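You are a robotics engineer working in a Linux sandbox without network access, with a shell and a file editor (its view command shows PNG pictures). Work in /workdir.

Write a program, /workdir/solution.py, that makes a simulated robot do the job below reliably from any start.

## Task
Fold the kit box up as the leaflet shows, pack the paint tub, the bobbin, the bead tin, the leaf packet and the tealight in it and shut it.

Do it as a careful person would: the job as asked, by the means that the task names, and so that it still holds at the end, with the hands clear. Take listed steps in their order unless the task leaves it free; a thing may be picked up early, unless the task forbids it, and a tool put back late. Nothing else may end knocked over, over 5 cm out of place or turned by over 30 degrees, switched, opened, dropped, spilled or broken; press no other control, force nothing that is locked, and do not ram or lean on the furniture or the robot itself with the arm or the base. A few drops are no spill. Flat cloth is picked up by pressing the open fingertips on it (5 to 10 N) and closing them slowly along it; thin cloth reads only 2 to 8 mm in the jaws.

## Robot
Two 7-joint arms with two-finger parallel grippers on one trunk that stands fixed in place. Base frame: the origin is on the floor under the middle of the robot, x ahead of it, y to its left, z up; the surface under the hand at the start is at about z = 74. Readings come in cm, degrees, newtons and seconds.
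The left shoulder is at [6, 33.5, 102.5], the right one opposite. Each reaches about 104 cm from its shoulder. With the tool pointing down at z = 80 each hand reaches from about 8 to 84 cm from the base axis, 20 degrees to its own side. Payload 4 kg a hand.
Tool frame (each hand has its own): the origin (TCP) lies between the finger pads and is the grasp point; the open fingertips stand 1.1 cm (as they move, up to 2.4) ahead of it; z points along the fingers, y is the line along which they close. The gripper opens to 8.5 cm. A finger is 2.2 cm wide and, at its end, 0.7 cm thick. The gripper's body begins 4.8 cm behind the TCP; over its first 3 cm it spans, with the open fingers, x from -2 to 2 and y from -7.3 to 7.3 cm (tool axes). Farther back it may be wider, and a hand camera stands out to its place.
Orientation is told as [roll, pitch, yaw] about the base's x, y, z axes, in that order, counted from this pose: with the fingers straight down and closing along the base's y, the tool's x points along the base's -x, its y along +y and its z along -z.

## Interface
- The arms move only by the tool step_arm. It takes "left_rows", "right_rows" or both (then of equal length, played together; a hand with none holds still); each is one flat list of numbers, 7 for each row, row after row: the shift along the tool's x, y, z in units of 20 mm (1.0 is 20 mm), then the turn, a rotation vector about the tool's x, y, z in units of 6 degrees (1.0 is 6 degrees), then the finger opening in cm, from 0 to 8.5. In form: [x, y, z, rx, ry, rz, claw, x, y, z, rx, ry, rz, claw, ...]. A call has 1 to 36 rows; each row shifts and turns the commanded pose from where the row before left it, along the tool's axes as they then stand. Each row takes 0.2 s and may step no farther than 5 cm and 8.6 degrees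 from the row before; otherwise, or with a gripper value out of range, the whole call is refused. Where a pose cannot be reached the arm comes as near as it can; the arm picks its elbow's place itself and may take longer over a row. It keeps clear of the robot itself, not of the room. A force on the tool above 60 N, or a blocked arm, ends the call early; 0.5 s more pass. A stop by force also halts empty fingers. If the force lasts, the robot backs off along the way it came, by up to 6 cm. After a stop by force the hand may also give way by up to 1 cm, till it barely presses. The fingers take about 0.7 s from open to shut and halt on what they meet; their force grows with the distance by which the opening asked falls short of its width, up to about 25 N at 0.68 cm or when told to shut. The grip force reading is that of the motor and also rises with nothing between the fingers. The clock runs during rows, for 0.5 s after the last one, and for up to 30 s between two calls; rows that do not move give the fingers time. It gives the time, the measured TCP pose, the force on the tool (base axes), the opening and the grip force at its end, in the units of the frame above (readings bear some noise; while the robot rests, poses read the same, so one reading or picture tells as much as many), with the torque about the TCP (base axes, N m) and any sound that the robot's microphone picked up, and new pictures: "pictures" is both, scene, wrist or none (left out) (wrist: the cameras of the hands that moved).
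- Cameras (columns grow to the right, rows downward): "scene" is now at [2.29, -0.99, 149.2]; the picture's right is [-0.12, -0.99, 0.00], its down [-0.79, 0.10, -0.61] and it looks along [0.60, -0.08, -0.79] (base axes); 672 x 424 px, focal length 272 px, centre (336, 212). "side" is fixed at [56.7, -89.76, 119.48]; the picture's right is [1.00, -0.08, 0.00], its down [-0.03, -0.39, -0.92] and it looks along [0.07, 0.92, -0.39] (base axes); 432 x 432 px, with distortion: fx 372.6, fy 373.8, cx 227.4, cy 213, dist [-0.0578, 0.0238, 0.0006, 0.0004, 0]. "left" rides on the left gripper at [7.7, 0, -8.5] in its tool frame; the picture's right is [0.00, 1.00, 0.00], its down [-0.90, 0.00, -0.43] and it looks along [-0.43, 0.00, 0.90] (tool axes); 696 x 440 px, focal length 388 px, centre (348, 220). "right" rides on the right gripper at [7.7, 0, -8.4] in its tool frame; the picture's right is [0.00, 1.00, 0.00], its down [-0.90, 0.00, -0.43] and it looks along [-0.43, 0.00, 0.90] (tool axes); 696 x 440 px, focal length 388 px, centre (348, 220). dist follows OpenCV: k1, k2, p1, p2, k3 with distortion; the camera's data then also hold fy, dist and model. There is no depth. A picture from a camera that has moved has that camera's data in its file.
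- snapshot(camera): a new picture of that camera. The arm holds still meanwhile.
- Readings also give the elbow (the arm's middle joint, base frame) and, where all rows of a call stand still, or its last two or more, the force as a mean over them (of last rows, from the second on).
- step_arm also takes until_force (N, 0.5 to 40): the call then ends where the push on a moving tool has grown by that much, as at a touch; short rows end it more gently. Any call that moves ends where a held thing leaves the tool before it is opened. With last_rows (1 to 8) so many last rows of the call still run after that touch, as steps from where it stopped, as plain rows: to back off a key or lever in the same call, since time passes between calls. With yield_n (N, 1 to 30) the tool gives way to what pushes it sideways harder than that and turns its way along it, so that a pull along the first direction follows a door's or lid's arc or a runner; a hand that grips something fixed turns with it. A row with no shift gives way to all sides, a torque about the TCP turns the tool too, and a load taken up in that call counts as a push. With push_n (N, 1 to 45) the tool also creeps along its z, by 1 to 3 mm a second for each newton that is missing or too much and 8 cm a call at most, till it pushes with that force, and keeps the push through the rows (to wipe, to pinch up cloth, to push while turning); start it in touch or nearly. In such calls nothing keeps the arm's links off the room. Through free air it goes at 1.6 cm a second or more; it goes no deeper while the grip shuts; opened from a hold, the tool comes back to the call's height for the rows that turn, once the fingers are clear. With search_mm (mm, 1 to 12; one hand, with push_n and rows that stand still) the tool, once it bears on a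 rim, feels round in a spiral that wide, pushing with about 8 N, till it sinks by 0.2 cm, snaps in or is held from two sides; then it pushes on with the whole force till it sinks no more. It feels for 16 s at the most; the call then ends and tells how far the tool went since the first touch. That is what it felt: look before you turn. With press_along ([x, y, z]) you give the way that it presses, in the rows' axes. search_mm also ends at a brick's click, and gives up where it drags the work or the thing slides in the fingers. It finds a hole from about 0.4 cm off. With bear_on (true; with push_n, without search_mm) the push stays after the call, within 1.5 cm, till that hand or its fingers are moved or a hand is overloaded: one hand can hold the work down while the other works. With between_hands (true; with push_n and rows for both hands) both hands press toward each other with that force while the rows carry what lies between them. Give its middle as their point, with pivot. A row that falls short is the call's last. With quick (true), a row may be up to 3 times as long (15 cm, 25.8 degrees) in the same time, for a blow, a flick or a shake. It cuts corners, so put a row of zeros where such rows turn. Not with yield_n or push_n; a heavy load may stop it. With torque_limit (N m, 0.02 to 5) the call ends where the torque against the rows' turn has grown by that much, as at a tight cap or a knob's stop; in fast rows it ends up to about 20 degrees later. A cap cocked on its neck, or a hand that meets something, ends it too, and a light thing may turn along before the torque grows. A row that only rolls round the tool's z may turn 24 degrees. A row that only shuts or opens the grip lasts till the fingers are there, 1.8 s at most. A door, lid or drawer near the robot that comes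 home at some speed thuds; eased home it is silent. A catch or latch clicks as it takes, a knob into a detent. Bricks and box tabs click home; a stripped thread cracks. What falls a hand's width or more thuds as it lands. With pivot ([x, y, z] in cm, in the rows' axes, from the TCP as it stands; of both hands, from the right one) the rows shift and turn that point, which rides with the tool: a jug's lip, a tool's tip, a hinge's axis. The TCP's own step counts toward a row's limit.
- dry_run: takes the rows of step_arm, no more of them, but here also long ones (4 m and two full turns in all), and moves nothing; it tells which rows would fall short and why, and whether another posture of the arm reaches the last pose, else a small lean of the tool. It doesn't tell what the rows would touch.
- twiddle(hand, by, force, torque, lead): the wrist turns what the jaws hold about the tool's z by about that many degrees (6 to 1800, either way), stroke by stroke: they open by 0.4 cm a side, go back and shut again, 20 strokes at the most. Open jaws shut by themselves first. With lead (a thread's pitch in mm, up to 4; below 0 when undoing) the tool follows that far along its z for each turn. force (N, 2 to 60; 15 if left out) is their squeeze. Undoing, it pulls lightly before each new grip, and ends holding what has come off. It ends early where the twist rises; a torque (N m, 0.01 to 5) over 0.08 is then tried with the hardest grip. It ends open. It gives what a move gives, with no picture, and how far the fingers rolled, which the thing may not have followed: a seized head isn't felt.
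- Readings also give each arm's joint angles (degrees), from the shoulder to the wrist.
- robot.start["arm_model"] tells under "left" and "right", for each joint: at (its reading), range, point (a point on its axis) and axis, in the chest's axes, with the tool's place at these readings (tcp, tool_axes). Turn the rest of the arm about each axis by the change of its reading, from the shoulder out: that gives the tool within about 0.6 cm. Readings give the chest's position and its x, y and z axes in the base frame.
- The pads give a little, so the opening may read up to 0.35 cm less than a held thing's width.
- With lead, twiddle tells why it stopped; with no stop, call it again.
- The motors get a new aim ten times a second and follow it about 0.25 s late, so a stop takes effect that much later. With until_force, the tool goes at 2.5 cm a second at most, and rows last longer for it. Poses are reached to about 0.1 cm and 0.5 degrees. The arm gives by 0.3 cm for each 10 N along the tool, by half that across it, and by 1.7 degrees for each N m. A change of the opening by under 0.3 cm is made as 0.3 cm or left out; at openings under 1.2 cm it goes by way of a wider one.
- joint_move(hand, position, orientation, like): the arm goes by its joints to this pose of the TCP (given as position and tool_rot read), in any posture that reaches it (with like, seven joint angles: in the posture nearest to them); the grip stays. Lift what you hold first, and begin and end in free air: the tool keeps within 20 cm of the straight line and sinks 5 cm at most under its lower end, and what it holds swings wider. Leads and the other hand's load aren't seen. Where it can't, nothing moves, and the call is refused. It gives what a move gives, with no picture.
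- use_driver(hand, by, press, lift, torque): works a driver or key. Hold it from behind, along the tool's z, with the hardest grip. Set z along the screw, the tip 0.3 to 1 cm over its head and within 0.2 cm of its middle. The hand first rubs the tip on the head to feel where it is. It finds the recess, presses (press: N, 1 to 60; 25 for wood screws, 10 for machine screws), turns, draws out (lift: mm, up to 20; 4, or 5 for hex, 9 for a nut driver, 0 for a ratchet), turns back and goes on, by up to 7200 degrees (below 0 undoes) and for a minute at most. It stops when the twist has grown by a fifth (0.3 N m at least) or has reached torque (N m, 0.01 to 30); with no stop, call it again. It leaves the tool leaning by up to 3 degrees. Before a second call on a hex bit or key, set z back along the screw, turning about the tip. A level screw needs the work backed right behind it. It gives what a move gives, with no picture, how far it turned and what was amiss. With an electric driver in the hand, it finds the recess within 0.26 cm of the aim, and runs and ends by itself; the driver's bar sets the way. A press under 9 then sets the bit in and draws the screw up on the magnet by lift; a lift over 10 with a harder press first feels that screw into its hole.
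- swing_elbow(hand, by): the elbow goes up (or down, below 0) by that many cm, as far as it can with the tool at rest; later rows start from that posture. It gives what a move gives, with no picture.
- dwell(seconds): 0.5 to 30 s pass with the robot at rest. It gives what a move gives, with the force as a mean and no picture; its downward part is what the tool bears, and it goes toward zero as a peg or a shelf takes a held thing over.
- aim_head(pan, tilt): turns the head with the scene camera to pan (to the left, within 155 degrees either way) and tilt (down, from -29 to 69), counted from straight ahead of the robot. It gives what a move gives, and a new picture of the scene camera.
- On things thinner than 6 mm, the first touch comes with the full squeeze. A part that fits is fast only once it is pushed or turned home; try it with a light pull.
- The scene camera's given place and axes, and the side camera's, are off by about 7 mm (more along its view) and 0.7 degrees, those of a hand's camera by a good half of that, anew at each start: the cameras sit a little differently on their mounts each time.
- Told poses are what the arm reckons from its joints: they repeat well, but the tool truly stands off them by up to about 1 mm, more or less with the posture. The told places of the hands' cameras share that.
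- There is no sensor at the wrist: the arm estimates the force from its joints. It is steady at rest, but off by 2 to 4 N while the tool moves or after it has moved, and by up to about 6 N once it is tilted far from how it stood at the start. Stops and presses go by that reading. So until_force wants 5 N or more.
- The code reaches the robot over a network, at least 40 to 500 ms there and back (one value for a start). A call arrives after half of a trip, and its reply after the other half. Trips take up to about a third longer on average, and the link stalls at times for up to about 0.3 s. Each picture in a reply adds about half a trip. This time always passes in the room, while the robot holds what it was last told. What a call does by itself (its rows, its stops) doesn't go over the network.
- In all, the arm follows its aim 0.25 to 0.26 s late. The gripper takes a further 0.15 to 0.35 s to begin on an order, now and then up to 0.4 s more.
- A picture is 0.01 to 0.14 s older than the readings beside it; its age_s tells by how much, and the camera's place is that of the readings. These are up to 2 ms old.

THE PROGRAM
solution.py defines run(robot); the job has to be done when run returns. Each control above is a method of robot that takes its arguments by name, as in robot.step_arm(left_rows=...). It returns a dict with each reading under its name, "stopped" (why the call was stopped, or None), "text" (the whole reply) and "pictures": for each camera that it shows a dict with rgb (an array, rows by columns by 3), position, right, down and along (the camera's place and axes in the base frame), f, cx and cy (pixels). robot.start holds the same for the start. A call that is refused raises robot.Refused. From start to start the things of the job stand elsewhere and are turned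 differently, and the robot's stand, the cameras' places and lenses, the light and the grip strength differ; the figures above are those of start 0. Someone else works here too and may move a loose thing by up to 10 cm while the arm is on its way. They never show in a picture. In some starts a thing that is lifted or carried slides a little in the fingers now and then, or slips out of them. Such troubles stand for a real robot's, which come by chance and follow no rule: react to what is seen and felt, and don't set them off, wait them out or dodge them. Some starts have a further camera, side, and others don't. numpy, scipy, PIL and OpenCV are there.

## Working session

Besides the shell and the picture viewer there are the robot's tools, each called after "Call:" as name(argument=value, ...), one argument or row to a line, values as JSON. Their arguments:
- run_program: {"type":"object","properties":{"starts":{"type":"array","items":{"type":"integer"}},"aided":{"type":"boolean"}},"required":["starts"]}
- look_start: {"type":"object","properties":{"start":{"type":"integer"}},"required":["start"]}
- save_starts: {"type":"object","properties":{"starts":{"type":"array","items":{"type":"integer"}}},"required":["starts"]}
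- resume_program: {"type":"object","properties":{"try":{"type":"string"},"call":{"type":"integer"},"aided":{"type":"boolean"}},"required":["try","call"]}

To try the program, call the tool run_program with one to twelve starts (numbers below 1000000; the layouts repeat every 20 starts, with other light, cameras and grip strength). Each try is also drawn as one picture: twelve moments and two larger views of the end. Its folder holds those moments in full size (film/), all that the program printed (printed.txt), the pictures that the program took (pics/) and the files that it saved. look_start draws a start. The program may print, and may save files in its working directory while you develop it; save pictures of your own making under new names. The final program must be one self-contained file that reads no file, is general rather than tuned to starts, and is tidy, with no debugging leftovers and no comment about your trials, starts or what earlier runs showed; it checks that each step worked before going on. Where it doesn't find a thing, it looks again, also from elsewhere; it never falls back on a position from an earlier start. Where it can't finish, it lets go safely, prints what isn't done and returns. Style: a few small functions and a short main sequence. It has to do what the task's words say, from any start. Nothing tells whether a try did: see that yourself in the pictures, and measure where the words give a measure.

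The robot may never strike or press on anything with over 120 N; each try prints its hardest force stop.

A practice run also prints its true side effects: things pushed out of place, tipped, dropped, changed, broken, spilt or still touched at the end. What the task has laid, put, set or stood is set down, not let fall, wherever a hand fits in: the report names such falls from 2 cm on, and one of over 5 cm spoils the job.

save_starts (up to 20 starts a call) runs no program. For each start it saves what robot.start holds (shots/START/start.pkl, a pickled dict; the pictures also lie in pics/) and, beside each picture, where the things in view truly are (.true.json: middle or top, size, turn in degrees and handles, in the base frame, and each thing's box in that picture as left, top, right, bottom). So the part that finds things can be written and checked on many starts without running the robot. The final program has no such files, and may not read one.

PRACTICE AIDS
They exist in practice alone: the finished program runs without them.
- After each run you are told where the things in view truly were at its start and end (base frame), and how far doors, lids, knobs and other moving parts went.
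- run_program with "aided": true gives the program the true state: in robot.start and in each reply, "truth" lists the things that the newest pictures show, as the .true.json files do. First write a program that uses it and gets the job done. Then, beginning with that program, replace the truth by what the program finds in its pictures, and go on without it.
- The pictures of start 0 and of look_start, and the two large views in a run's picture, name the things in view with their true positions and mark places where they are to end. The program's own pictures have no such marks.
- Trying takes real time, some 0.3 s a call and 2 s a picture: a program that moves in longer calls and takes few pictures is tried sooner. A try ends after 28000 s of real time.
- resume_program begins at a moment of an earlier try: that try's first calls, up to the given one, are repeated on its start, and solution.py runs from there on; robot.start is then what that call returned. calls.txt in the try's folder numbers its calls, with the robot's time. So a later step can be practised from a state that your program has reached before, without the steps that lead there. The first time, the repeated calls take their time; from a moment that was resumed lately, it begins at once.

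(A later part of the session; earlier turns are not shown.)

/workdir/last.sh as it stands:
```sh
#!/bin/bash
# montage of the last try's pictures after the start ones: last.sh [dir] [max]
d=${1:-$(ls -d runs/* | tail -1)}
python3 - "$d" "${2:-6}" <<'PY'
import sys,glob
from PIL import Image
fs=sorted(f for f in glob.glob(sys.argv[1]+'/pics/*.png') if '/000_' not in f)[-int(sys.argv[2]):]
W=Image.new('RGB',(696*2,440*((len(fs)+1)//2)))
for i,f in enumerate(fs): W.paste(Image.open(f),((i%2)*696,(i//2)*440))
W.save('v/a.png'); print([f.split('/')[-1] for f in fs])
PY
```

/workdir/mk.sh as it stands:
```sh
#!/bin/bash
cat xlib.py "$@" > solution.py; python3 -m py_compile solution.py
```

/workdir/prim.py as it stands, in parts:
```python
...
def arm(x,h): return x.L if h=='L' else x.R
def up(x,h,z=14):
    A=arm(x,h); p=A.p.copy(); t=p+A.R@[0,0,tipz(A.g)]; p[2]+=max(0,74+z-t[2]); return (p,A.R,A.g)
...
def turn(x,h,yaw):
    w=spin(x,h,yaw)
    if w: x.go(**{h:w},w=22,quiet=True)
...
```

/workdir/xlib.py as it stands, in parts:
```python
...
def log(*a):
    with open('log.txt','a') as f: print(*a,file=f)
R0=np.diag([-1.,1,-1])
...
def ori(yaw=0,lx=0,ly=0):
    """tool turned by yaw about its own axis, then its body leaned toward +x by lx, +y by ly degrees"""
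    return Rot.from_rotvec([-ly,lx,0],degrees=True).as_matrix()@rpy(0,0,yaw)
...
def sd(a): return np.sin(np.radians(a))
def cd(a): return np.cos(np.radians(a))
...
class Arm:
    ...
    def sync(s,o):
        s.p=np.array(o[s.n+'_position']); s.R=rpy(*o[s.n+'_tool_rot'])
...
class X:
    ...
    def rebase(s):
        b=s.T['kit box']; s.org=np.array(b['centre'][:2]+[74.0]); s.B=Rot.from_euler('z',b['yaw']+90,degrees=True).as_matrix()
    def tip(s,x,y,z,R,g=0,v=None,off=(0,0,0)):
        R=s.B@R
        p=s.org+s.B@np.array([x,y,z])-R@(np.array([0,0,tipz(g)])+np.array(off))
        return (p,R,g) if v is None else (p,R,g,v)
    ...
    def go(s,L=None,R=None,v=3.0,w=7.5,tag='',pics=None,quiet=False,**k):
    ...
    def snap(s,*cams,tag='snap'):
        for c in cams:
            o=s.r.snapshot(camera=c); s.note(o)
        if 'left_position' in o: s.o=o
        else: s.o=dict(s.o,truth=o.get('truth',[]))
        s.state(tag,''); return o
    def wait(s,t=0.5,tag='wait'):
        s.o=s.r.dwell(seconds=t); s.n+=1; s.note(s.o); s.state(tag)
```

```bash
cd /workdir; cat $(ls -d runs/*|tail -1)/log.txt | cut -c1-330
```

```text
[over] #4 R(0.54,-3.47,0.56) F(1.0,-0.9,-1.6) | LS=67 RS=67 LFE=71 RFE=72 LBE=74 RBE=71 box(0.0,0.0,0.2) y0  
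[bear] #5 R(0.56,-3.47,0.34) F(-5.8,-2.7,22.6) |  box(0.1,0.0,0.1) y0  
[wait] #6 L(-10.08,10.02,20.11) F(0.0,-0.6,-0.7) R(0.56,-3.47,0.34) F(-5.6,-2.6,22.4) |  box(0.1,0.0,0.1) y0  
[above] #7 L(-19.18,1.95,0.92) F(0.3,-0.1,1.4) |  box(0.0,0.0,0.1) y0  
[touch] #8 L(-19.14,2.02,-0.08) e(-0.0,0.0,0.4) F(0.5,-1.1,1.4) |  box(0.0,0.0,0.1) y0 stopped in row 7 (left hand): the force on the tool changed by as much 
[wait] #9 L(-19.15,2.00,-0.06) F(0.4,-1.2,1.4) R(0.51,-3.46,0.34) F(-4.8,-2.4,22.1) |  box(0.0,0.0,0.1) y0  
z0 -0.06263060139303889
[edge] #10 L(-17.87,2.00,-0.07) e(-1.3,0.0,-0.0) F(-0.8,-0.5,0.0) |  box(0.2,0.0,0.1) y0 stopped in row 11 (left hand): the force on the tool changed by as muc 
[wait] #11 L(-17.87,1.99,-0.08) F(-0.4,-0.7,-0.1) R(0.71,-3.48,0.35) F(-1.3,-1.2,22.0) |  box(0.2,0.0,0.1) y0  
r0 10.009999999999998
[a8] #12 L(-17.66,1.96,1.25) e(-0.4,-0.0,-0.1) F(-5.3,0.7,-1.1) | FW=4 WT=3 IW=3 box(0.2,0.0,0.1) y0  
[a20] #13 L(-16.84,1.86,3.37) F(0.3,-1.7,0.0) | FW=0 WT=-0 IW=0 box(0.3,0.0,0.1) y0  
[a40] #14 L(-15.14,1.92,6.40) F(-0.8,-1.0,-0.4) |  box(0.3,0.0,0.1) y0  
[off] #15 L(-19.14,2.01,3.93) F(-0.7,-1.3,1.6) |  box(0.3,0.0,0.1) y0  
[wait] #16 L(-19.12,2.00,3.98) F(-0.6,-1.2,1.8) R(0.75,-3.48,0.35) F(-0.4,-0.9,21.6) |  box(0.3,0.0,0.1) y0  
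```

```bash
cd /workdir
cat > e9.py <<'E'
def ang(x): return ','.join(f"{q['now']:.0f}" for n in ('front wall','wall top','inner wall') for q in [x.T['kit box '+n]])
def trial(x,name,hard,side,out,bite=0.8):
    x.rebase(); Lp=10.25
    def P(r,z,v=None,s=0,t=0):
        R=ori(270,-t,s); return x.tip(-7.15-r,0,z,R,0,v,(0,np.sign(R[0,1])*0.7,0))
    x.go(L=[P(Lp+1,3),P(Lp+1,0.5)],quiet=True)
    o=x.go(L=P(Lp+1,-0.5,0.2),until_force=5,quiet=2)
    z0=x.o['left_position'][2]-P(0,0)[0][2]
    o=x.go(L=[P(Lp+1,z0),P(Lp-1.5,z0,0.2)],until_force=5,quiet=2)
    r0=Lp-(x.o['left_position'][0]-P(Lp,0)[0][0]); s=f'{name} z0={z0:.2f} r0={r0:.2f} '
    w=[P(r0-0.2,z0),P(r0-0.2,z0-0.8),P(r0-0.2,z0-0.8)] if hard else []
    C=lambda a,b,sd_=0,t=0:P((r0-b)*cd(a),z0+Lp*sd(a),None,sd_,t)
    w+=[C(0,bite),C(0,bite),C(3,bite),C(6,bite),C(7,bite,side),C(15,bite,side,out)]
    for b in np.arange(bite,-0.4,-0.15):
        o=x.go(L=w+[C(15,b,side,out)]*2,v=0.4,quiet=2); w=[]
        s+=f"[{b:.2f} F{-o['left_contact_force'][0]:.1f} {ang(x)}]"
        if x.T['kit box front wall']['now']<2: break
    log(s)
    x.go(L=[P(Lp+1.5,3,None,side,out),P(Lp+1,3)],quiet=True)
def run(robot):
    x=X(robot); T=x.tip; x.rebase()
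    x.go(R=T(2,-10,20,ori(0,0,-20)),L=T(-10,10,20,ori()),quiet=True)
    turn(x,'R',-180); turn(x,'L',270)
    R=ori(-180,5,-22)
    x.go(R=[T(0.5,-3.5,9,R),T(0.5,-3.5,0.6,R)],tag='over')
    x.go(R=[T(0.0,-3.5,0.3,R)]*4,push_n=25,bear_on=True,press_along=list(R.T@[0,0,-1.]),tag='bear'); x.R.sync(x.o)
    x.go(L=T(-19,0,10,ori(270)),quiet=True)
    trial(x,'plain',0,0,0); trial(x,'hard',1,0,0); trial(x,'side',0,20,0); trial(x,'side+out',0,20,12); trial(x,'hard+out',1,0,12); trial(x,'hard+side+out',1,20,12)
    x.wait()
E
sed -i 's/if not quiet or off>0.5 or s.o\[.stopped.\]: s.state/if not quiet or (quiet!=2 and (off>0.5 or s.o["stopped"])): s.state/' xlib.py; ./mk.sh prim.py e9.py
```

```text
(no output)
```

Call:
resume_program(
  try="011_start9",
  call=31,
  aided=true,
)

```text
start 9: the program ran to its end; ended at 235 s after 64 calls; force stops 0; side effects: kit box is still touched; picture: runs/017_start9/film.png
truly, at the start (base frame, cm): kit box middle [52.5, -18.0, 74.1], turned -90.0 degrees; paint tub middle [61.0, 16.0, 76.4], turned -90.0 degrees; kit box inside top [52.7, -18.0, 74.3], turned -90.0 degrees; bobbin middle [61.0, 6.0, 76.1], turned -90.0 degrees; bead tin middle [53.5, 11.0, 76.0], turned -90.0 degrees; leaf packet middle [46.0, 16.0, 75.9], turned -90.0 degrees; tealight middle [46.0, 5.5, 76.4], turned -90.0 degrees; kit box right side middle [52.5, -30.1, 74.1], turned to 0.0 degrees (shut 90.0, open 0.0); kit box right front ear middle [42.8, -30.1, 74.1], turned to -0.0 degrees (shut 90.0, open 0.0); goods work board middle [53.5, 11.0, 74.4], turned -90.0 degrees; kit box front wall middle [42.9, -18.0, 74.1], turned to -0.0 degrees (shut 90.0, open 0.0); kit box wall top middle [40.1, -18.0, 74.1], turned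 to -0.0 degrees (shut 90.0, open 0.0); kit box inner wall middle [37.4, -18.0, 74.1], turned to -0.0 degrees (shut 90.0, open 0.0); kit box right back ear middle [62.1, -30.1, 74.1], turned to 0.0 degrees (shut 90.0, open 0.0); kit box back wall middle [62.2, -18.0, 74.1], turned to -0.0 degrees (shut 90.0, open 0.0); kit box left side middle [52.5, -5.9, 74.1], turned to 0.0 degrees (shut 90.0, open 0.0)
truly, at the end (base frame, cm): kit box middle [53.2, -18.1, 74.1], turned -90.0 degrees; paint tub middle [61.0, 16.0, 76.4], turned -90.0 degrees; kit box inside top [53.4, -18.1, 74.3], turned -90.0 degrees; bobbin middle [61.0, 6.0, 76.1], turned -90.0 degrees; bead tin middle [53.5, 11.0, 76.0], turned -90.0 degrees; leaf packet middle [46.0, 16.0, 75.9], turned -90.0 degrees; tealight middle [46.0, 5.5, 76.4], turned -90.0 degrees; kit box right side middle [53.1, -28.7, 76.4], turned to 67.3 degrees (shut 90.0, open 0.0); kit box inner wall middle [38.1, -18.0, 74.2], turned to 0.6 degrees (shut 90.0, open 0.0); kit box right back ear middle [60.9, -26.3, 77.4], turned to 71.4 degrees (shut 90.0, open 0.0); kit box wall top middle [40.8, -18.0, 74.2], turned to 0.4 degrees (shut 90.0, open 0.0); kit box right front ear middle [45.4, -26.1, 77.5], turned to 71.7 degrees (shut 90.0, open 0.0); kit box back wall middle [62.9, -18.2, 74.1], turned to 0.0 degrees (shut 90.0, open 0.0); kit box front wall middle [43.6, -18.0, 74.2], turned to 0.0 degrees (shut 90.0, open 0.0); kit box left front ear middle [45.5, -10.0, 77.5], turned to 71.3 degrees (shut 90.0, open 0.0); kit box left back ear middle [60.9, -10.0, 77.4], turned to 74.1 degrees (shut 90.0, open 0.0)
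truly, parts that move: kit box right side turns from 90 (shut) to 0 (open) degrees: 0 at the start, 0 to 67.3 on the way, 67.3 at the end; kit box right front ear turns from 90 (shut) to 0 (open) degrees: -0 at the start, -0 to 71.7 on the way, 71.7 at the end; kit box front wall turns from 90 (shut) to 0 (open) degrees: -0 at the start, -0 to 7.8 on the way, 0 at the end; kit box wall top turns from 90 (shut) to 0 (open) degrees: -0 at the start, -0 to 8.2 on the way, 0.4 at the end; kit box inner wall turns from 90 (shut) to 0 (open) degrees: -0 at the start, -0 to 7.5 on the way, 0.6 at the end; kit box right back ear turns from 90 (shut) to 0 (open) degrees: 0 at the start, 0 to 71.4 on the way, 71.4 at the end; kit box back wall turns from 90 (shut) to 0 (open) degrees: -0 at the start, -0 to -0 on the way, 0 at the end; kit box left side turns from 90 (shut) to 0 (open) degrees: 0 at the start, 0 to 66.7 on the way, 66.7 at the end
```

```bash
cd /workdir; cat $(ls -d runs/*|tail -1)/log.txt | cut -c1-330
```

```text
[over] #4 R(0.54,-3.52,0.53) F(0.6,0.1,-0.7) | LS=67 RS=67 LFE=71 RFE=72 LBE=74 RBE=71 box(0.1,0.0,0.2) y0  
[bear] #5 R(0.48,-3.51,0.33) e(0.4,-0.0,0.0) F(-1.3,-1.9,23.8) |  box(0.1,0.0,0.1) y0  
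plain z0=-0.10 r0=10.22 [0.80 F8.8 7,8,7][0.65 F8.2 7,8,7][0.50 F5.6 7,8,7][0.35 F4.1 7,7,7][0.20 F0.9 0,0,0]
hard z0=-0.09 r0=10.23 [0.80 F6.4 7,8,7][0.65 F5.0 8,8,7][0.50 F3.9 8,8,7][0.35 F0.9 8,7,7][0.20 F-1.3 0,0,0]
side z0=-0.10 r0=10.18 [0.80 F8.2 8,6,6][0.65 F7.3 7,6,6][0.50 F4.9 7,6,6][0.35 F3.7 7,6,6][0.20 F0.9 0,0,0]
side+out z0=-0.09 r0=10.25 [0.80 F8.4 7,7,6][0.65 F6.8 7,7,6][0.50 F5.9 7,7,6][0.35 F4.6 7,7,6][0.20 F3.6 7,6,6][0.05 F1.1 0,0,0]
hard+out z0=-0.09 r0=10.19 [0.80 F9.9 7,8,8][0.65 F8.5 7,8,8][0.50 F6.2 7,8,7][0.35 F4.4 7,8,7][0.20 F1.3 0,-0,0]
hard+side+out z0=-0.05 r0=10.26 [0.80 F7.6 8,6,6][0.65 F6.8 8,6,6][0.50 F4.9 8,6,6][0.35 F3.9 8,6,6][0.20 F2.7 8,6,6][0.05 F1.9 7,5,5][-0.10 F0.1 0,0,1]
[wait] #64 L(-19.05,-0.08,3.05) F(-0.3,-0.1,0.9) R(0.37,-3.50,0.32) F(3.7,0.0,25.0) |  box(0.0,0.0,0.1) y0  
```

```bash
cd /workdir
cat > e9.py <<'E'
def bear(x,h,px,py,R,n=24,dx=-0.4):
    x.go(**{h:[up(x,h,9),x.tip(px,py,9,R),x.tip(px,py,0.6,R)]},quiet=True)
    x.go(**{h:[x.tip(px+dx,py,0.3,R)]*4},push_n=n,bear_on=True,press_along=list(R.T@[0,0,-1.]),tag='bear'); arm(x,h).sync(x.o)
def run(robot):
    x=X(robot); T=x.tip; x.rebase(); Y=2
    x.go(R=T(2,-10,20,ori(0,0,-20)),L=T(-10,10,20,ori()),quiet=True)
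    turn(x,'R',-180); turn(x,'L',270)
    bear(x,'R',0.5,-3.5,ori(-180,5,-22)); x.rebase(); Lp=10.25
    def P(r,z,v=None,t=0):
        R=ori(270,-t); return x.tip(-7.15-r,Y,z,R,0,v,(0,np.sign(R[0,1])*0.7,0))
    x.go(L=[P(Lp+1,10),P(Lp+1,0.5)],quiet=True)
    x.go(L=P(Lp+1,-0.5,0.2),until_force=5,quiet=2)
    z0=x.o['left_position'][2]-P(0,0)[0][2]
    x.go(L=[P(Lp+1,z0),P(Lp-1.5,z0,0.2)],until_force=5,quiet=2)
    r0=Lp-(x.o['left_position'][0]-P(Lp,0)[0][0]); log(z0,r0)
    C=lambda a,b:P((r0-b)*cd(a),z0+(r0-b+0.8)*sd(a))
    x.go(L=[C(0,0.8)]*2+[C(a,np.interp(a,[0,20],[0.8,1.0])) for a in range(3,49,3)],v=0.5,tag='lift')
    x.go(L=[P(r0+1,7),P(r0+1,0.7)],v=1.5,tag='off')
    x.go(L=P(Lp-3,0.7,0.25),until_force=5,tag='recatch')
    r1=Lp-(x.o['left_position'][0]-P(Lp,0)[0][0]); log(r1)
    for aa in (range(15,41,5),range(45,66,5),range(70,91,5)):
        x.go(L=[P(9.7*cd(a),10.1*sd(a)-1.7) for a in aa],v=1,tag=f'up{aa[-1]}')
    x.snap('side','left')
E
./mk.sh prim.py e9.py
```

```text
(no output)
```

Call:
resume_program(
  try="011_start9",
  call=31,
  aided=true,
)

```text
start 9: the program ran to its end; ended at 154 s after 16 calls; force stops 0; side effects: kit box is still touched; picture: runs/018_start9/film.png
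truly, at the start (base frame, cm): kit box middle [52.5, -18.0, 74.1], turned -90.0 degrees; paint tub middle [61.0, 16.0, 76.4], turned -90.0 degrees; kit box inside top [52.7, -18.0, 74.3], turned -90.0 degrees; bobbin middle [61.0, 6.0, 76.1], turned -90.0 degrees; bead tin middle [53.5, 11.0, 76.0], turned -90.0 degrees; leaf packet middle [46.0, 16.0, 75.9], turned -90.0 degrees; tealight middle [46.0, 5.5, 76.4], turned -90.0 degrees; kit box right side middle [52.5, -30.1, 74.1], turned to 0.0 degrees (shut 90.0, open 0.0); kit box right front ear middle [42.8, -30.1, 74.1], turned to -0.0 degrees (shut 90.0, open 0.0); goods work board middle [53.5, 11.0, 74.4], turned -90.0 degrees; kit box front wall middle [42.9, -18.0, 74.1], turned to -0.0 degrees (shut 90.0, open 0.0); kit box wall top middle [40.1, -18.0, 74.1], turned to -0.0 degrees (shut 90.0, open 0.0); kit box inner wall middle [37.4, -18.0, 74.1], turned to -0.0 degrees (shut 90.0, open 0.0); kit box right back ear middle [62.1, -30.1, 74.1], turned to 0.0 degrees (shut 90.0, open 0.0); kit box back wall middle [62.2, -18.0, 74.1], turned to -0.0 degrees (shut 90.0, open 0.0); kit box left side middle [52.5, -5.9, 74.1], turned to 0.0 degrees (shut 90.0, open 0.0)
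truly, at the end (base frame, cm): kit box middle [52.9, -18.1, 74.1], turned -90.0 degrees; paint tub middle [61.0, 16.0, 76.4], turned -90.0 degrees; kit box inside top [53.0, -18.1, 74.3], turned -90.0 degrees; bobbin middle [61.0, 6.0, 76.1], turned -90.0 degrees; bead tin middle [53.5, 11.0, 76.0], turned -90.0 degrees; leaf packet middle [46.0, 16.0, 75.9], turned -90.0 degrees; tealight middle [46.0, 5.5, 76.4], turned -90.0 degrees; kit box right side middle [52.8, -28.7, 76.4], turned to 67.3 degrees (shut 90.0, open 0.0); kit box right back ear middle [60.5, -26.3, 77.4], turned to 71.4 degrees (shut 90.0, open 0.0); kit box right front ear middle [45.1, -26.1, 77.5], turned to 71.7 degrees (shut 90.0, open 0.0); kit box left front ear middle [45.1, -10.0, 77.5], turned to 71.4 degrees (shut 90.0, open 0.0); kit box back wall middle [62.5, -18.1, 74.1], turned to 0.0 degrees (shut 90.0, open 0.0); kit box front wall middle [43.2, -18.1, 74.2], turned to 1.0 degrees (shut 90.0, open 0.0); kit box wall top middle [40.4, -18.1, 74.2], turned to -0.8 degrees (shut 90.0, open 0.0); kit box inner wall middle [37.7, -18.0, 74.2], turned to -0.5 degrees (shut 90.0, open 0.0); kit box left side middle [52.9, -7.5, 76.4], turned to 66.7 degrees (shut 90.0, open 0.0)
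truly, parts that move: kit box right side turns from 90 (shut) to 0 (open) degrees: 0 at the start, 0 to 67.3 on the way, 67.3 at the end; kit box right front ear turns from 90 (shut) to 0 (open) degrees: -0 at the start, -0 to 71.7 on the way, 71.7 at the end; kit box front wall turns from 90 (shut) to 0 (open) degrees: -0 at the start, -0 to 1 on the way, 1 at the end; kit box wall top turns from 90 (shut) to 0 (open) degrees: -0 at the start, -0.8 to -0 on the way, -0.8 at the end; kit box inner wall turns from 90 (shut) to 0 (open) degrees: -0 at the start, -0.5 to -0 on the way, -0.5 at the end; kit box right back ear turns from 90 (shut) to 0 (open) degrees: 0 at the start, 0 to 71.4 on the way, 71.4 at the end; kit box back wall turns from 90 (shut) to 0 (open) degrees: -0 at the start, -0 to -0 on the way, 0 at the end; kit box left side turns from 90 (shut) to 0 (open) degrees: 0 at the start, 0 to 66.7 on the way, 66.7 at the end
```

```bash
cd /workdir; cat $(ls -d runs/*|tail -1)/log.txt | cut -c1-230; ./last.sh "" 2; tail -4 $(ls -d runs/*|tail -1)/calls.txt | cut -c1-100
```

```text
[bear] #5 R(0.53,-3.49,0.33) e(0.4,-0.0,0.0) F(-0.6,-2.5,23.7) | LS=67 RS=67 LFE=71 RFE=72 LBE=74 RBE=71 box(0.1,0.0,0.1) y0  
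-0.06263060139303889 10.279999999999994
[lift] #9 L(-13.99,2.01,7.46) F(-0.4,-1.2,-0.3) | FW=1 box(0.1,0.0,0.1) y0  
[off] #10 L(-19.09,1.96,0.70) F(0.6,-0.4,0.5) |  box(0.1,0.0,0.1) y0  
[recatch] #11 L(-15.03,1.97,0.64) F(-1.0,-0.7,1.2) |  box(0.1,0.0,0.1) y0  
7.179999999999993
[up40] #12 L(-15.18,2.03,4.78) F(-1.5,-0.7,1.0) |  box(0.1,0.0,0.1) y0  
[up65] #13 L(-11.89,2.00,7.50) F(-0.9,-1.2,-0.1) |  box(0.1,0.0,0.1) y0  
[up90] #14 L(-7.77,2.08,8.32) F(-0.1,-0.7,0.2) |  box(0.1,0.0,0.1) y0  
[snap] #14 |  box(0.1,0.0,0.1) y0  
['066_side.png', '067_left.png']
44 150.9 s step_arm
45 152.9 s step_arm
46 153.2 s snapshot
47 153.6 s snapshot
```

View /workdir/v/a.png

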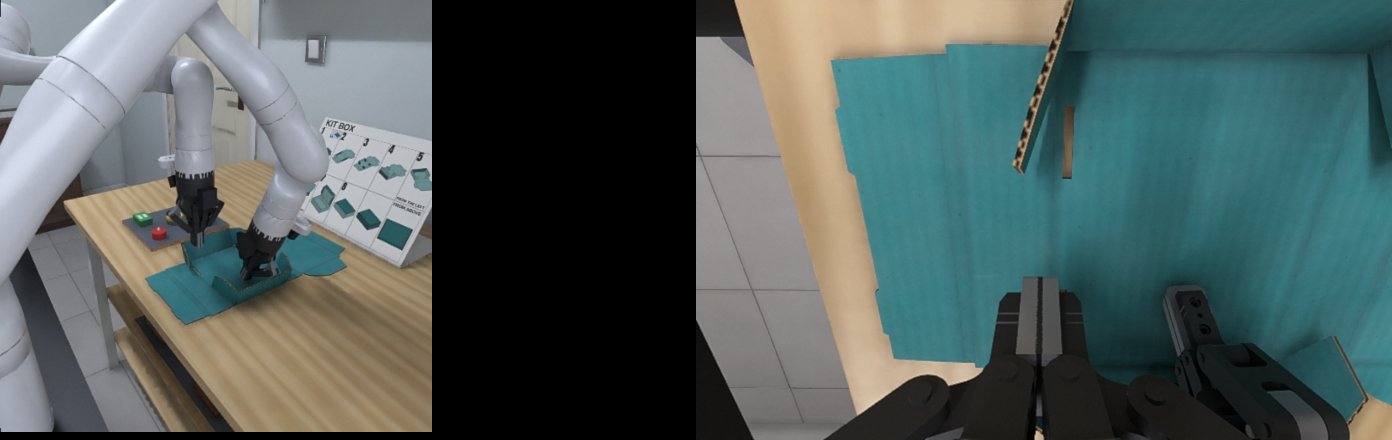

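```bash
cd /workdir; cat >> prim.py <<'E'
def bear(x,h,px,py,R,n=24,dx=-0.4):
    x.go(**{h:[up(x,h,9),x.tip(px,py,9,R),x.tip(px,py,0.6,R)]},quiet=True)
    x.go(**{h:[x.tip(px+dx,py,0.3,R)]*4},push_n=n,bear_on=True,press_along=list(R.T@[0,0,-1.]),tag='bear'); arm(x,h).sync(x.o)
E
cat > e9.py <<'E'
def run(robot):
    x=X(robot); T=x.tip; x.rebase(); Y=2
    x.go(R=T(2,-10,20,ori(0,0,-20)),L=T(-10,10,20,ori()),quiet=True)
    turn(x,'R',-180); turn(x,'L',270)
    bear(x,'R',0.5,-3.5,ori(-180,5,-22)); x.rebase(); Lp=10.25
    def P(r,z,v=None,s=0,t=0):
        R=ori(270,-t,s); return x.tip(-7.15-r,Y,z,R,0,v,(0,np.sign(R[0,1])*0.7,0))
    x.go(L=[P(Lp+1,10),P(Lp+1,0.5)],quiet=True)
    x.go(L=P(Lp+1,-0.5,0.2),until_force=5,quiet=2)
    z0=x.o['left_position'][2]-P(0,0)[0][2]
    x.go(L=[P(Lp+1,z0),P(Lp-1.5,z0,0.2)],until_force=5,quiet=2)
    r0=Lp-(x.o['left_position'][0]-P(Lp,0)[0][0]); log(z0,r0)
    C=lambda a,b,s=0:P((r0-b)*cd(a),z0+r0*sd(a),None,s)
    x.go(L=[C(0,0.7)]*2+[C(3,0.7),C(6,0.7),C(7,0.7,22)],v=0.5,tag='lift')
    for a in range(15,51,5): x.go(L=C(a,0.8,22),v=0.5,tag=f'a{a}')
    x.go(L=[P(r0+1,7,None,22),P(r0+1,5),P(r0+1,0.7)],v=1.5,tag='off')
    if x.T['kit box front wall']['now']<5: return
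    x.go(L=P(Lp-3,0.7,0.25),until_force=5,tag='recatch')
    r1=Lp-(x.o['left_position'][0]-P(Lp,0)[0][0]); log(r1)
    for aa in (range(15,41,5),range(45,66,5),range(70,91,5)):
        x.go(L=[P(9.7*cd(a),10.1*sd(a)-1.7) for a in aa],v=1,tag=f'up{aa[-1]}')
    x.snap('side','left')
E
./mk.sh prim.py e9.py
```

```text
(no output)
```

Call:
resume_program(
  try="011_start9",
  call=31,
  aided=true,
)

```text
start 9: the program ran to its end; ended at 148 s after 18 calls; force stops 0; side effects: kit box is still touched; picture: runs/019_start9/film.png
truly, at the start (base frame, cm): kit box middle [52.5, -18.0, 74.1], turned -90.0 degrees; paint tub middle [61.0, 16.0, 76.4], turned -90.0 degrees; kit box inside top [52.7, -18.0, 74.3], turned -90.0 degrees; bobbin middle [61.0, 6.0, 76.1], turned -90.0 degrees; bead tin middle [53.5, 11.0, 76.0], turned -90.0 degrees; leaf packet middle [46.0, 16.0, 75.9], turned -90.0 degrees; tealight middle [46.0, 5.5, 76.4], turned -90.0 degrees; kit box right side middle [52.5, -30.1, 74.1], turned to 0.0 degrees (shut 90.0, open 0.0); kit box right front ear middle [42.8, -30.1, 74.1], turned to -0.0 degrees (shut 90.0, open 0.0); goods work board middle [53.5, 11.0, 74.4], turned -90.0 degrees; kit box front wall middle [42.9, -18.0, 74.1], turned to -0.0 degrees (shut 90.0, open 0.0); kit box wall top middle [40.1, -18.0, 74.1], turned to -0.0 degrees (shut 90.0, open 0.0); kit box inner wall middle [37.4, -18.0, 74.1], turned to -0.0 degrees (shut 90.0, open 0.0); kit box right back ear middle [62.1, -30.1, 74.1], turned to 0.0 degrees (shut 90.0, open 0.0); kit box back wall middle [62.2, -18.0, 74.1], turned to -0.0 degrees (shut 90.0, open 0.0); kit box left side middle [52.5, -5.9, 74.1], turned to 0.0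 degrees (shut 90.0, open 0.0)
truly, at the end (base frame, cm): kit box middle [53.0, -18.1, 74.1], turned -90.0 degrees; paint tub middle [61.0, 16.0, 76.4], turned -90.0 degrees; kit box inside top [53.2, -18.1, 74.3], turned -90.0 degrees; bobbin middle [61.0, 6.0, 76.1], turned -90.0 degrees; bead tin middle [53.5, 11.0, 76.0], turned -90.0 degrees; leaf packet middle [46.0, 16.0, 75.9], turned -90.0 degrees; tealight middle [46.0, 5.5, 76.4], turned -90.0 degrees; kit box inner wall middle [37.8, -18.0, 74.2], turned to -0.3 degrees (shut 90.0, open 0.0); kit box right side middle [52.9, -28.7, 76.4], turned to 67.3 degrees (shut 90.0, open 0.0); kit box wall top middle [40.6, -18.0, 74.2], turned to -0.6 degrees (shut 90.0, open 0.0); kit box right back ear middle [60.6, -26.3, 77.4], turned to 71.4 degrees (shut 90.0, open 0.0); kit box right front ear middle [45.2, -26.1, 77.5], turned to 71.7 degrees (shut 90.0, open 0.0); kit box front wall middle [43.4, -18.0, 74.2], turned to 1.0 degrees (shut 90.0, open 0.0); kit box back wall middle [62.6, -18.1, 74.1], turned to 0.0 degrees (shut 90.0, open 0.0); kit box left front ear middle [45.3, -10.0, 77.5], turned to 71.4 degrees (shut 90.0, open 0.0); kit box left back ear middle [60.6, -9.9, 77.4], turned to 74.1 degrees (shut 90.0, open 0.0)
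truly, parts that move: kit box right side turns from 90 (shut) to 0 (open) degrees: 0 at the start, 0 to 67.3 on the way, 67.3 at the end; kit box right front ear turns from 90 (shut) to 0 (open) degrees: -0 at the start, -0 to 71.7 on the way, 71.7 at the end; kit box front wall turns from 90 (shut) to 0 (open) degrees: -0 at the start, -0 to 13.6 on the way, 1 at the end; kit box wall top turns from 90 (shut) to 0 (open) degrees: -0 at the start, -0.6 to 10.1 on the way, -0.6 at the end; kit box inner wall turns from 90 (shut) to 0 (open) degrees: -0 at the start, -0.3 to 9 on the way, -0.3 at the end; kit box right back ear turns from 90 (shut) to 0 (open) degrees: 0 at the start, 0 to 71.4 on the way, 71.4 at the end; kit box back wall turns from 90 (shut) to 0 (open) degrees: -0 at the start, -0 to -0 on the way, 0 at the end; kit box left side turns from 90 (shut) to 0 (open) degrees: 0 at the start, 0 to 66.7 on the way, 66.7 at the end
```

```bash
cd /workdir; cat $(ls -d runs/*|tail -1)/log.txt | cut -c1-230; ./last.sh "" 2; tail -4 $(ls -d runs/*|tail -1)/calls.txt | cut -c1-100
```

```text
[bear] #5 R(0.52,-3.49,0.33) e(0.4,-0.0,0.0) F(-0.9,-2.3,24.0) | LS=67 RS=67 LFE=71 RFE=72 LBE=74 RBE=71 box(0.1,0.0,0.1) y0  
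-0.06263060139303889 10.239999999999995
[lift] #9 L(-17.72,1.88,1.17) e(-0.4,-0.1,-0.0) F(-6.6,-1.3,-0.4) | FW=2 WT=3 IW=3 box(0.2,0.0,0.1) y0  
[a15] #10 L(-17.41,1.90,2.56) e(-0.4,-0.1,-0.0) F(-6.1,-1.2,-0.6) | FW=8 WT=6 IW=5 box(0.2,0.0,0.1) y0  
[a20] #11 L(-17.11,1.91,3.42) e(-0.4,-0.1,-0.0) F(-6.2,0.1,-0.8) | FW=10 WT=8 IW=8 box(0.2,0.0,0.1) y0  
[a25] #12 L(-16.80,1.88,4.21) e(-0.4,-0.1,-0.1) F(-5.8,-1.3,-0.5) | FW=14 WT=10 IW=9 box(0.2,0.0,0.1) y0  
[a30] #13 L(-15.97,1.98,5.07) F(0.3,-1.7,-0.4) | FW=1 WT=-1 IW=-0 box(0.2,0.0,0.1) y0  
[a35] #14 L(-15.50,1.95,5.86) F(0.3,-1.3,-1.6) |  box(0.2,0.0,0.1) y0  
[a40] #15 L(-15.04,2.07,6.54) F(-0.3,-1.3,-1.2) |  box(0.2,0.0,0.1) y0  
[a45] #16 L(-14.43,1.94,7.21) F(-0.5,-1.5,-0.6) |  box(0.2,0.0,0.1) y0  
[a50] #17 L(-13.83,1.98,7.83) F(-0.1,-0.8,-1.2) |  box(0.2,0.0,0.1) y0  
[off] #18 L(-19.01,2.06,0.69) F(-1.4,-0.5,1.3) |  box(0.2,0.0,0.1) y0  
['047_right.png', '047_scene.png']
46 143.0 s step_arm
47 144.2 s step_arm
48 145.3 s step_arm
49 148.2 s step_arm
```

```bash
cd /workdir
cat >> prim.py <<'E'
def rot(axis,deg): return Rot.from_rotvec(np.array(axis,float)*deg,degrees=True).as_matrix()
def walk(x,h,yaw,H,n,Lp,sig,upto=50,bite=0.7,rho=25,dl=14,out=0,verbose=False):
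    """sig: +1 -> the body rolls toward e=z x n"""
    A=arm(x,h); H=np.array([*H,0.]); n=np.array([*n,0.]); Z=np.array([0,0,1.]); e=np.cross(Z,n)*sig; R0=ori(yaw)
    sy=-np.sign(R0[:,1]@n); sx=np.sign(R0[:,0]@e); dep=2.2*np.tan(np.radians(rho))
    def P(r,z,d,ro=0,second=False,t=0,v=None):
        R=rot(np.cross(Z,n),t)@rot(np.cross(Z,e),ro)@rot(np.cross(e,n),d)@R0
        off=(sx*1.1,sy*0.7,-dep) if second else (-sx*1.1,sy*0.7,0)
        return x.tip(*(H+n*r+Z*z+e*(1.2 if second else -1.2)),R,0,v,off)
    x.go(**{h:[up(x,h,9),P(Lp+1,9,dl),P(Lp+1,0.5,dl)]},quiet=True)
    x.go(**{h:P(Lp+1,-0.5,dl,v=0.2)},until_force=5,quiet=2); pos=lambda:np.array(x.o[A.n+'_position'])
    z0=pos()[2]-P(0,0,dl)[0][2]
    x.go(**{h:[P(Lp+1,z0,dl),P(Lp-1.5,z0,dl,v=0.2)]},until_force=5,quiet=2)
    r0=Lp+(pos()-P(Lp,0,dl)[0])@(x.B@n); log(f'z0={z0:.2f} r0={r0:.2f}')
    C=lambda a,*k,**kk:P((r0-bite)*cd(a),z0+(r0-bite*0.7)*sd(a),*k,**kk); a0=np.degrees(np.arcsin(1.35/Lp))
    x.go(**{h:[C(0,dl)]*2+[C(a,dl) for a in np.linspace(0,a0,4)[1:]]},v=0.5,tag='lift',quiet=not verbose and 2)
    x.go(**{h:[C(a0,dl,q) for q in np.linspace(0,rho,5)[1:]]},tag='roll',quiet=not verbose and 2)
    x.go(**{h:[C(a0,dl/2,rho),C(a0,0,rho),C(a0,-dl/2,rho,True)]},tag='yaw',quiet=not verbose and 2)
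    aa=np.linspace(a0,upto,13)[1:]; w=[C(a,-dl/2,np.interp(a,[a0,upto],[rho,0]),True,np.interp(a,[a0,upto],[0,out])) for a in aa]
    for i in (range(0,12,3) if verbose else [0]): x.go(**{h:w[i:i+3] if verbose else w},v=1,tag='arc')
    x.go(**{h:[P(r0+1,r0*sd(upto),0,0,True),P(r0+1.5,r0*sd(upto),0,0,True)]},v=1.5,tag='off')
E
cat > e9.py <<'E'
def run(robot):
    x=X(robot); T=x.tip; x.rebase(); Y=2
    x.go(R=T(2,-10,20,ori(0,0,-20)),L=T(-10,10,20,ori()),quiet=True)
    turn(x,'R',-180); turn(x,'L',270)
    bear(x,'R',0.5,-3.5,ori(-180,5,-22)); x.rebase(); Lp=10.25
    walk(x,'L',270,(-7.15,1),(-1,0),10.25,-1,upto=55,verbose=True)
    if x.T['kit box front wall']['now']<5: return
    def P(r,z,v=None,s=0,t=0):
        R=ori(270,-t,s); return x.tip(-7.15-r,Y,z,R,0,v,(0,np.sign(R[0,1])*0.7,0))
    x.go(L=[P(Lp+1,5),P(Lp+1,1.5)],quiet=True)
    x.go(L=P(Lp-3,1.5,0.25),until_force=5,tag='recatch')
    r1=Lp-(x.o['left_position'][0]-P(Lp,0)[0][0]); log(r1)
    for aa in (range(20,41,5),range(45,66,5),range(70,91,5)):
        x.go(L=[P(9.7*cd(a),10.1*sd(a)-1.7) for a in aa],v=1,tag=f'up{aa[-1]}')
    x.snap('side','left')
E
./mk.sh prim.py e9.py
```

```text
(no output)
```

Call:
resume_program(
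  try="011_start9",
  call=31,
  aided=true,
)

```text
start 9: the program ran to its end; ended at 145 s after 16 calls; force stops 0; side effects: kit box is still touched; picture: runs/020_start9/film.png
truly, at the start (base frame, cm): kit box middle [52.5, -18.0, 74.1], turned -90.0 degrees; paint tub middle [61.0, 16.0, 76.4], turned -90.0 degrees; kit box inside top [52.7, -18.0, 74.3], turned -90.0 degrees; bobbin middle [61.0, 6.0, 76.1], turned -90.0 degrees; bead tin middle [53.5, 11.0, 76.0], turned -90.0 degrees; leaf packet middle [46.0, 16.0, 75.9], turned -90.0 degrees; tealight middle [46.0, 5.5, 76.4], turned -90.0 degrees; kit box right side middle [52.5, -30.1, 74.1], turned to 0.0 degrees (shut 90.0, open 0.0); kit box right front ear middle [42.8, -30.1, 74.1], turned to -0.0 degrees (shut 90.0, open 0.0); goods work board middle [53.5, 11.0, 74.4], turned -90.0 degrees; kit box front wall middle [42.9, -18.0, 74.1], turned to -0.0 degrees (shut 90.0, open 0.0); kit box wall top middle [40.1, -18.0, 74.1], turned to -0.0 degrees (shut 90.0, open 0.0); kit box inner wall middle [37.4, -18.0, 74.1], turned to -0.0 degrees (shut 90.0, open 0.0); kit box right back ear middle [62.1, -30.1, 74.1], turned to 0.0 degrees (shut 90.0, open 0.0); kit box back wall middle [62.2, -18.0, 74.1], turned to -0.0 degrees (shut 90.0, open 0.0); kit box left side middle [52.5, -5.9, 74.1], turned to 0.0 degrees (shut 90.0, open 0.0)
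truly, at the end (base frame, cm): kit box middle [52.9, -18.1, 74.1], turned -90.0 degrees; paint tub middle [61.0, 16.0, 76.4], turned -90.0 degrees; kit box inside top [53.0, -18.1, 74.3], turned -90.0 degrees; bobbin middle [61.0, 6.0, 76.1], turned -90.0 degrees; bead tin middle [53.5, 11.0, 76.0], turned -90.0 degrees; leaf packet middle [46.0, 16.0, 75.9], turned -90.0 degrees; tealight middle [46.0, 5.5, 76.4], turned -90.0 degrees; kit box right side middle [52.9, -28.7, 76.4], turned to 67.3 degrees (shut 90.0, open 0.0); kit box right back ear middle [60.6, -26.3, 77.4], turned to 71.4 degrees (shut 90.0, open 0.0); kit box right front ear middle [45.1, -26.1, 77.5], turned to 71.7 degrees (shut 90.0, open 0.0); kit box back wall middle [62.5, -18.1, 74.1], turned to 0.0 degrees (shut 90.0, open 0.0); kit box inner wall middle [37.7, -18.1, 74.2], turned to 0.0 degrees (shut 90.0, open 0.0); kit box front wall middle [43.2, -18.1, 74.2], turned to 0.0 degrees (shut 90.0, open 0.0); kit box wall top middle [40.4, -18.1, 74.2], turned to -0.0 degrees (shut 90.0, open 0.0); kit box left back ear middle [60.4, -9.9, 77.4], turned to 74.1 degrees (shut 90.0, open 0.0); kit box left front ear middle [45.1, -10.0, 77.5], turned to 71.4 degrees (shut 90.0, open 0.0)
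truly, parts that move: kit box right side turns from 90 (shut) to 0 (open) degrees: 0 at the start, 0 to 67.3 on the way, 67.3 at the end; kit box right front ear turns from 90 (shut) to 0 (open) degrees: -0 at the start, -0 to 71.7 on the way, 71.7 at the end; kit box front wall turns from 90 (shut) to 0 (open) degrees: -0 at the start, -0 to 3.7 on the way, 0 at the end; kit box wall top turns from 90 (shut) to 0 (open) degrees: -0 at the start, -0 to 3.4 on the way, -0 at the end; kit box inner wall turns from 90 (shut) to 0 (open) degrees: -0 at the start, -0 to 3.1 on the way, 0 at the end; kit box right back ear turns from 90 (shut) to 0 (open) degrees: 0 at the start, 0 to 71.4 on the way, 71.4 at the end; kit box back wall turns from 90 (shut) to 0 (open) degrees: -0 at the start, -0 to -0 on the way, 0 at the end; kit box left side turns from 90 (shut) to 0 (open) degrees: 0 at the start, 0 to 66.7 on the way, 66.7 at the end
```

```bash
cd /workdir; cat $(ls -d runs/*|tail -1)/log.txt | cut -c1-230; ./last.sh "" 2; tail -4 $(ls -d runs/*|tail -1)/calls.txt | cut -c1-100
```

```text
[bear] #5 R(0.49,-3.52,0.33) e(0.3,-0.0,0.0) F(-1.6,-2.8,24.4) | LS=67 RS=67 LFE=71 RFE=72 LBE=74 RBE=71 box(0.1,0.0,0.1) y0  
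z0=-0.08 r0=10.20
[lift] #9 L(-18.05,0.67,1.12) e(-0.5,-0.0,-0.1) F(-8.3,1.6,-0.6) | FW=4 WT=3 IW=3 box(0.0,0.0,0.1) y0  
[roll] #10 L(-17.49,0.58,0.84) F(0.0,-0.8,-0.7) | FW=-0 WT=0 IW=0 box(0.1,0.0,0.1) y0  
[yaw] #11 L(-17.34,0.84,0.70) F(0.3,-0.3,-0.9) |  box(0.1,0.0,0.1) y0  
[arc] #12 L(-16.92,0.85,2.48) F(0.2,-1.1,-0.4) |  box(0.1,0.0,0.1) y0  
[arc] #13 L(-16.10,0.99,4.19) F(-0.6,-1.4,-0.1) |  box(0.1,0.0,0.1) y0  
[arc] #14 L(-14.95,1.10,5.58) F(-0.6,-2.5,-0.9) |  box(0.1,0.0,0.1) y0  
[arc] #15 L(-13.44,1.24,6.88) F(0.3,-1.2,-0.2) |  box(0.1,0.0,0.1) y0  
[off] #16 L(-19.55,1.11,7.36) F(0.1,-0.4,-0.2) |  box(0.1,0.0,0.1) y0  
['047_right.png', '047_scene.png']
44 140.2 s step_arm
45 141.6 s step_arm
46 143.2 s step_arm
47 145.0 s step_arm
```

```bash
cd /workdir
cat > e9.py <<'E'
def ang(x): return ','.join(f"{q['now']:.0f}" for n in ('front wall','wall top','inner wall') for q in [x.T['kit box '+n]])
def trial(x,name,hard,out,bite,top=55):
    x.rebase(); Lp=10.25
    def P(r,z,v=None,t=0):
        R=ori(270,-t); return x.tip(-7.15-r,1,z,R,0,v,(0,np.sign(R[0,1])*0.7,0))
    x.go(L=[P(Lp+1,6),P(Lp+1,0.5)],quiet=True)
    o=x.go(L=P(Lp+1,-0.5,0.2),until_force=5,quiet=2)
    z0=x.o['left_position'][2]-P(0,0)[0][2]
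    o=x.go(L=[P(Lp+1,z0),P(Lp-1.5,z0,0.2)],until_force=5,quiet=2)
    r0=Lp-(x.o['left_position'][0]-P(Lp,0)[0][0]); s=f'{name} z0={z0:.2f} r0={r0:.2f} '
    if hard:
        o=x.go(L=[P(r0-0.15,z0),P(r0-0.15,z0-hard),P(r0-0.15,z0-hard)],quiet=2); s+=f"sunk {o['left_position'][2]-P(0,z0)[0][2]:.2f} F{o['left_contact_force'][2]} "
    C=lambda a,t=0:P((r0-bite)*cd(a),z0+(r0-bite*0.5)*sd(a),None,t)
    w=[P(r0-bite,z0-hard),C(0),C(3),C(6),C(10)]
    for a in range(20,top+1,8):
        o=x.go(L=w+[C(a-4,out),C(a,out)],v=0.8,quiet=2); w=[]; F=o['left_contact_force']
        s+=f"[{a} F{-F[0]:.0f},{-F[2]:.0f} {ang(x)}]"
        if F[0]>-1.5 and x.T['kit box wall top']['now']<3: break
    x.go(L=[P(Lp+1.5,Lp*sd(a),None,out),P(Lp+1,6)],quiet=True); log(s,ang(x))
    return x.T['kit box front wall']['now']>10
def run(robot):
    x=X(robot); T=x.tip; x.rebase(); Y=2
    x.go(R=T(2,-10,20,ori(0,0,-20)),L=T(-10,10,20,ori()),quiet=True)
    turn(x,'R',-180); turn(x,'L',270)
    bear(x,'R',0.5,-3.5,ori(-180,5,-22)); x.rebase(); Lp=10.25
    x.go(L=T(-19,1,10,ori(270)),quiet=True)
    if not any(trial(x,'hard',1.2,0,0.9) for i in range(4)): return
    def P(r,z,v=None,s=0,t=0):
        R=ori(270,-t,s); return x.tip(-7.15-r,Y,z,R,0,v,(0,np.sign(R[0,1])*0.7,0))
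    x.go(L=[P(Lp+1,5),P(Lp+1,1.0)],quiet=True)
    x.go(L=P(Lp-3,1.0,0.25),until_force=5,tag='recatch')
    r1=Lp-(x.o['left_position'][0]-P(Lp,0)[0][0]); log(r1)
    for aa in (range(20,41,5),range(45,66,5),range(70,91,5)):
        x.go(L=[P(9.7*cd(a),10.1*sd(a)-1.7) for a in aa],v=1,tag=f'up{aa[-1]}')
    x.snap('side','left')
E
./mk.sh prim.py e9.py
```

```text
(no output)
```

Call:
resume_program(
  try="011_start9",
  call=31,
  aided=true,
)

```text
start 9: the program ran to its end; ended at 186 s after 40 calls; force stops 0; side effects: kit box is still touched; picture: runs/021_start9/film.png
truly, at the start (base frame, cm): kit box middle [52.5, -18.0, 74.1], turned -90.0 degrees; paint tub middle [61.0, 16.0, 76.4], turned -90.0 degrees; kit box inside top [52.7, -18.0, 74.3], turned -90.0 degrees; bobbin middle [61.0, 6.0, 76.1], turned -90.0 degrees; bead tin middle [53.5, 11.0, 76.0], turned -90.0 degrees; leaf packet middle [46.0, 16.0, 75.9], turned -90.0 degrees; tealight middle [46.0, 5.5, 76.4], turned -90.0 degrees; kit box right side middle [52.5, -30.1, 74.1], turned to 0.0 degrees (shut 90.0, open 0.0); kit box right front ear middle [42.8, -30.1, 74.1], turned to -0.0 degrees (shut 90.0, open 0.0); goods work board middle [53.5, 11.0, 74.4], turned -90.0 degrees; kit box front wall middle [42.9, -18.0, 74.1], turned to -0.0 degrees (shut 90.0, open 0.0); kit box wall top middle [40.1, -18.0, 74.1], turned to -0.0 degrees (shut 90.0, open 0.0); kit box inner wall middle [37.4, -18.0, 74.1], turned to -0.0 degrees (shut 90.0, open 0.0); kit box right back ear middle [62.1, -30.1, 74.1], turned to 0.0 degrees (shut 90.0, open 0.0); kit box back wall middle [62.2, -18.0, 74.1], turned to -0.0 degrees (shut 90.0, open 0.0); kit box left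 side middle [52.5, -5.9, 74.1], turned to 0.0 degrees (shut 90.0, open 0.0)
truly, at the end (base frame, cm): kit box middle [53.1, -18.1, 74.1], turned -91.0 degrees; paint tub middle [61.0, 16.0, 76.4], turned -90.0 degrees; kit box inside top [53.3, -18.1, 74.3], turned -91.0 degrees; bobbin middle [61.0, 6.0, 76.1], turned -90.0 degrees; bead tin middle [53.5, 11.0, 76.0], turned -90.0 degrees; leaf packet middle [46.0, 16.0, 75.9], turned -90.0 degrees; tealight middle [46.0, 5.5, 76.4], turned -90.0 degrees; kit box right side middle [53.0, -28.7, 76.4], turned to 67.3 degrees (shut 90.0, open 0.0); kit box right back ear middle [60.7, -26.3, 77.4], turned to 71.4 degrees (shut 90.0, open 0.0); kit box right front ear middle [45.3, -26.0, 77.5], turned to 71.7 degrees (shut 90.0, open 0.0); kit box inner wall middle [38.0, -17.9, 74.2], turned to -1.1 degrees (shut 90.0, open 0.0); kit box back wall middle [62.7, -18.2, 74.2], turned to 0.0 degrees (shut 90.0, open 0.0); kit box wall top middle [40.7, -17.9, 74.2], turned to 0.4 degrees (shut 90.0, open 0.0); kit box front wall middle [43.5, -18.0, 74.2], turned to 0.4 degrees (shut 90.0, open 0.0); kit box left front ear middle [45.4, -9.9, 77.5], turned to 71.3 degrees (shut 90.0, open 0.0); kit box left back ear middle [60.8, -10.0, 77.4], turned to 74.1 degrees (shut 90.0, open 0.0)
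truly, parts that move: kit box right side turns from 90 (shut) to 0 (open) degrees: 0 at the start, 0 to 67.3 on the way, 67.3 at the end; kit box right front ear turns from 90 (shut) to 0 (open) degrees: -0 at the start, -0 to 71.7 on the way, 71.7 at the end; kit box front wall turns from 90 (shut) to 0 (open) degrees: -0 at the start, -0 to 14.7 on the way, 0.4 at the end; kit box wall top turns from 90 (shut) to 0 (open) degrees: -0 at the start, -0.8 to 15.1 on the way, 0.4 at the end; kit box inner wall turns from 90 (shut) to 0 (open) degrees: -0 at the start, -1.1 to 13.4 on the way, -1.1 at the end; kit box right back ear turns from 90 (shut) to 0 (open) degrees: 0 at the start, 0 to 71.4 on the way, 71.4 at the end; kit box back wall turns from 90 (shut) to 0 (open) degrees: -0 at the start, -0 to -0 on the way, 0 at the end; kit box left side turns from 90 (shut) to 0 (open) degrees: 0 at the start, 0 to 66.7 on the way, 66.7 at the end
```

```bash
cd /workdir; cat $(ls -d runs/*|tail -1)/log.txt | cut -c1-230; ./last.sh "" 2; tail -4 $(ls -d runs/*|tail -1)/calls.txt | cut -c1-100
```

```text
[bear] #5 R(0.51,-3.52,0.33) e(0.4,-0.0,0.0) F(-0.4,-2.6,24.0) | LS=67 RS=67 LFE=71 RFE=72 LBE=74 RBE=71 box(0.1,0.0,0.1) y0  
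hard z0=-0.08 r0=10.22 sunk -0.02 F20.6 [20 F8,-1 10,10,9][28 F7,-0 15,13,12][36 F1,1 1,-1,-1] 1,-1,-1
hard z0=-0.10 r0=10.21 sunk 0.01 F21.6 [20 F10,-2 8,11,10][28 F8,-2 13,14,13][36 F-1,-0 1,-1,-1] 1,-1,-1
hard z0=-0.09 r0=10.17 sunk 0.00 F21.2 [20 F9,-2 9,11,10][28 F8,-1 14,15,13][36 F2,1 1,0,-1][44 F2,-0 1,0,-1][52 F2,0 1,0,-1] 1,0,-1
hard z0=-0.08 r0=10.26 sunk -0.02 F21.6 [20 F9,-2 9,12,10][28 F8,-2 14,15,13][36 F-0,-0 0,0,-1] 0,0,-1
['047_right.png', '047_scene.png']
68 181.4 s step_arm
69 182.6 s step_arm
70 183.9 s step_arm
71 185.4 s step_arm
```

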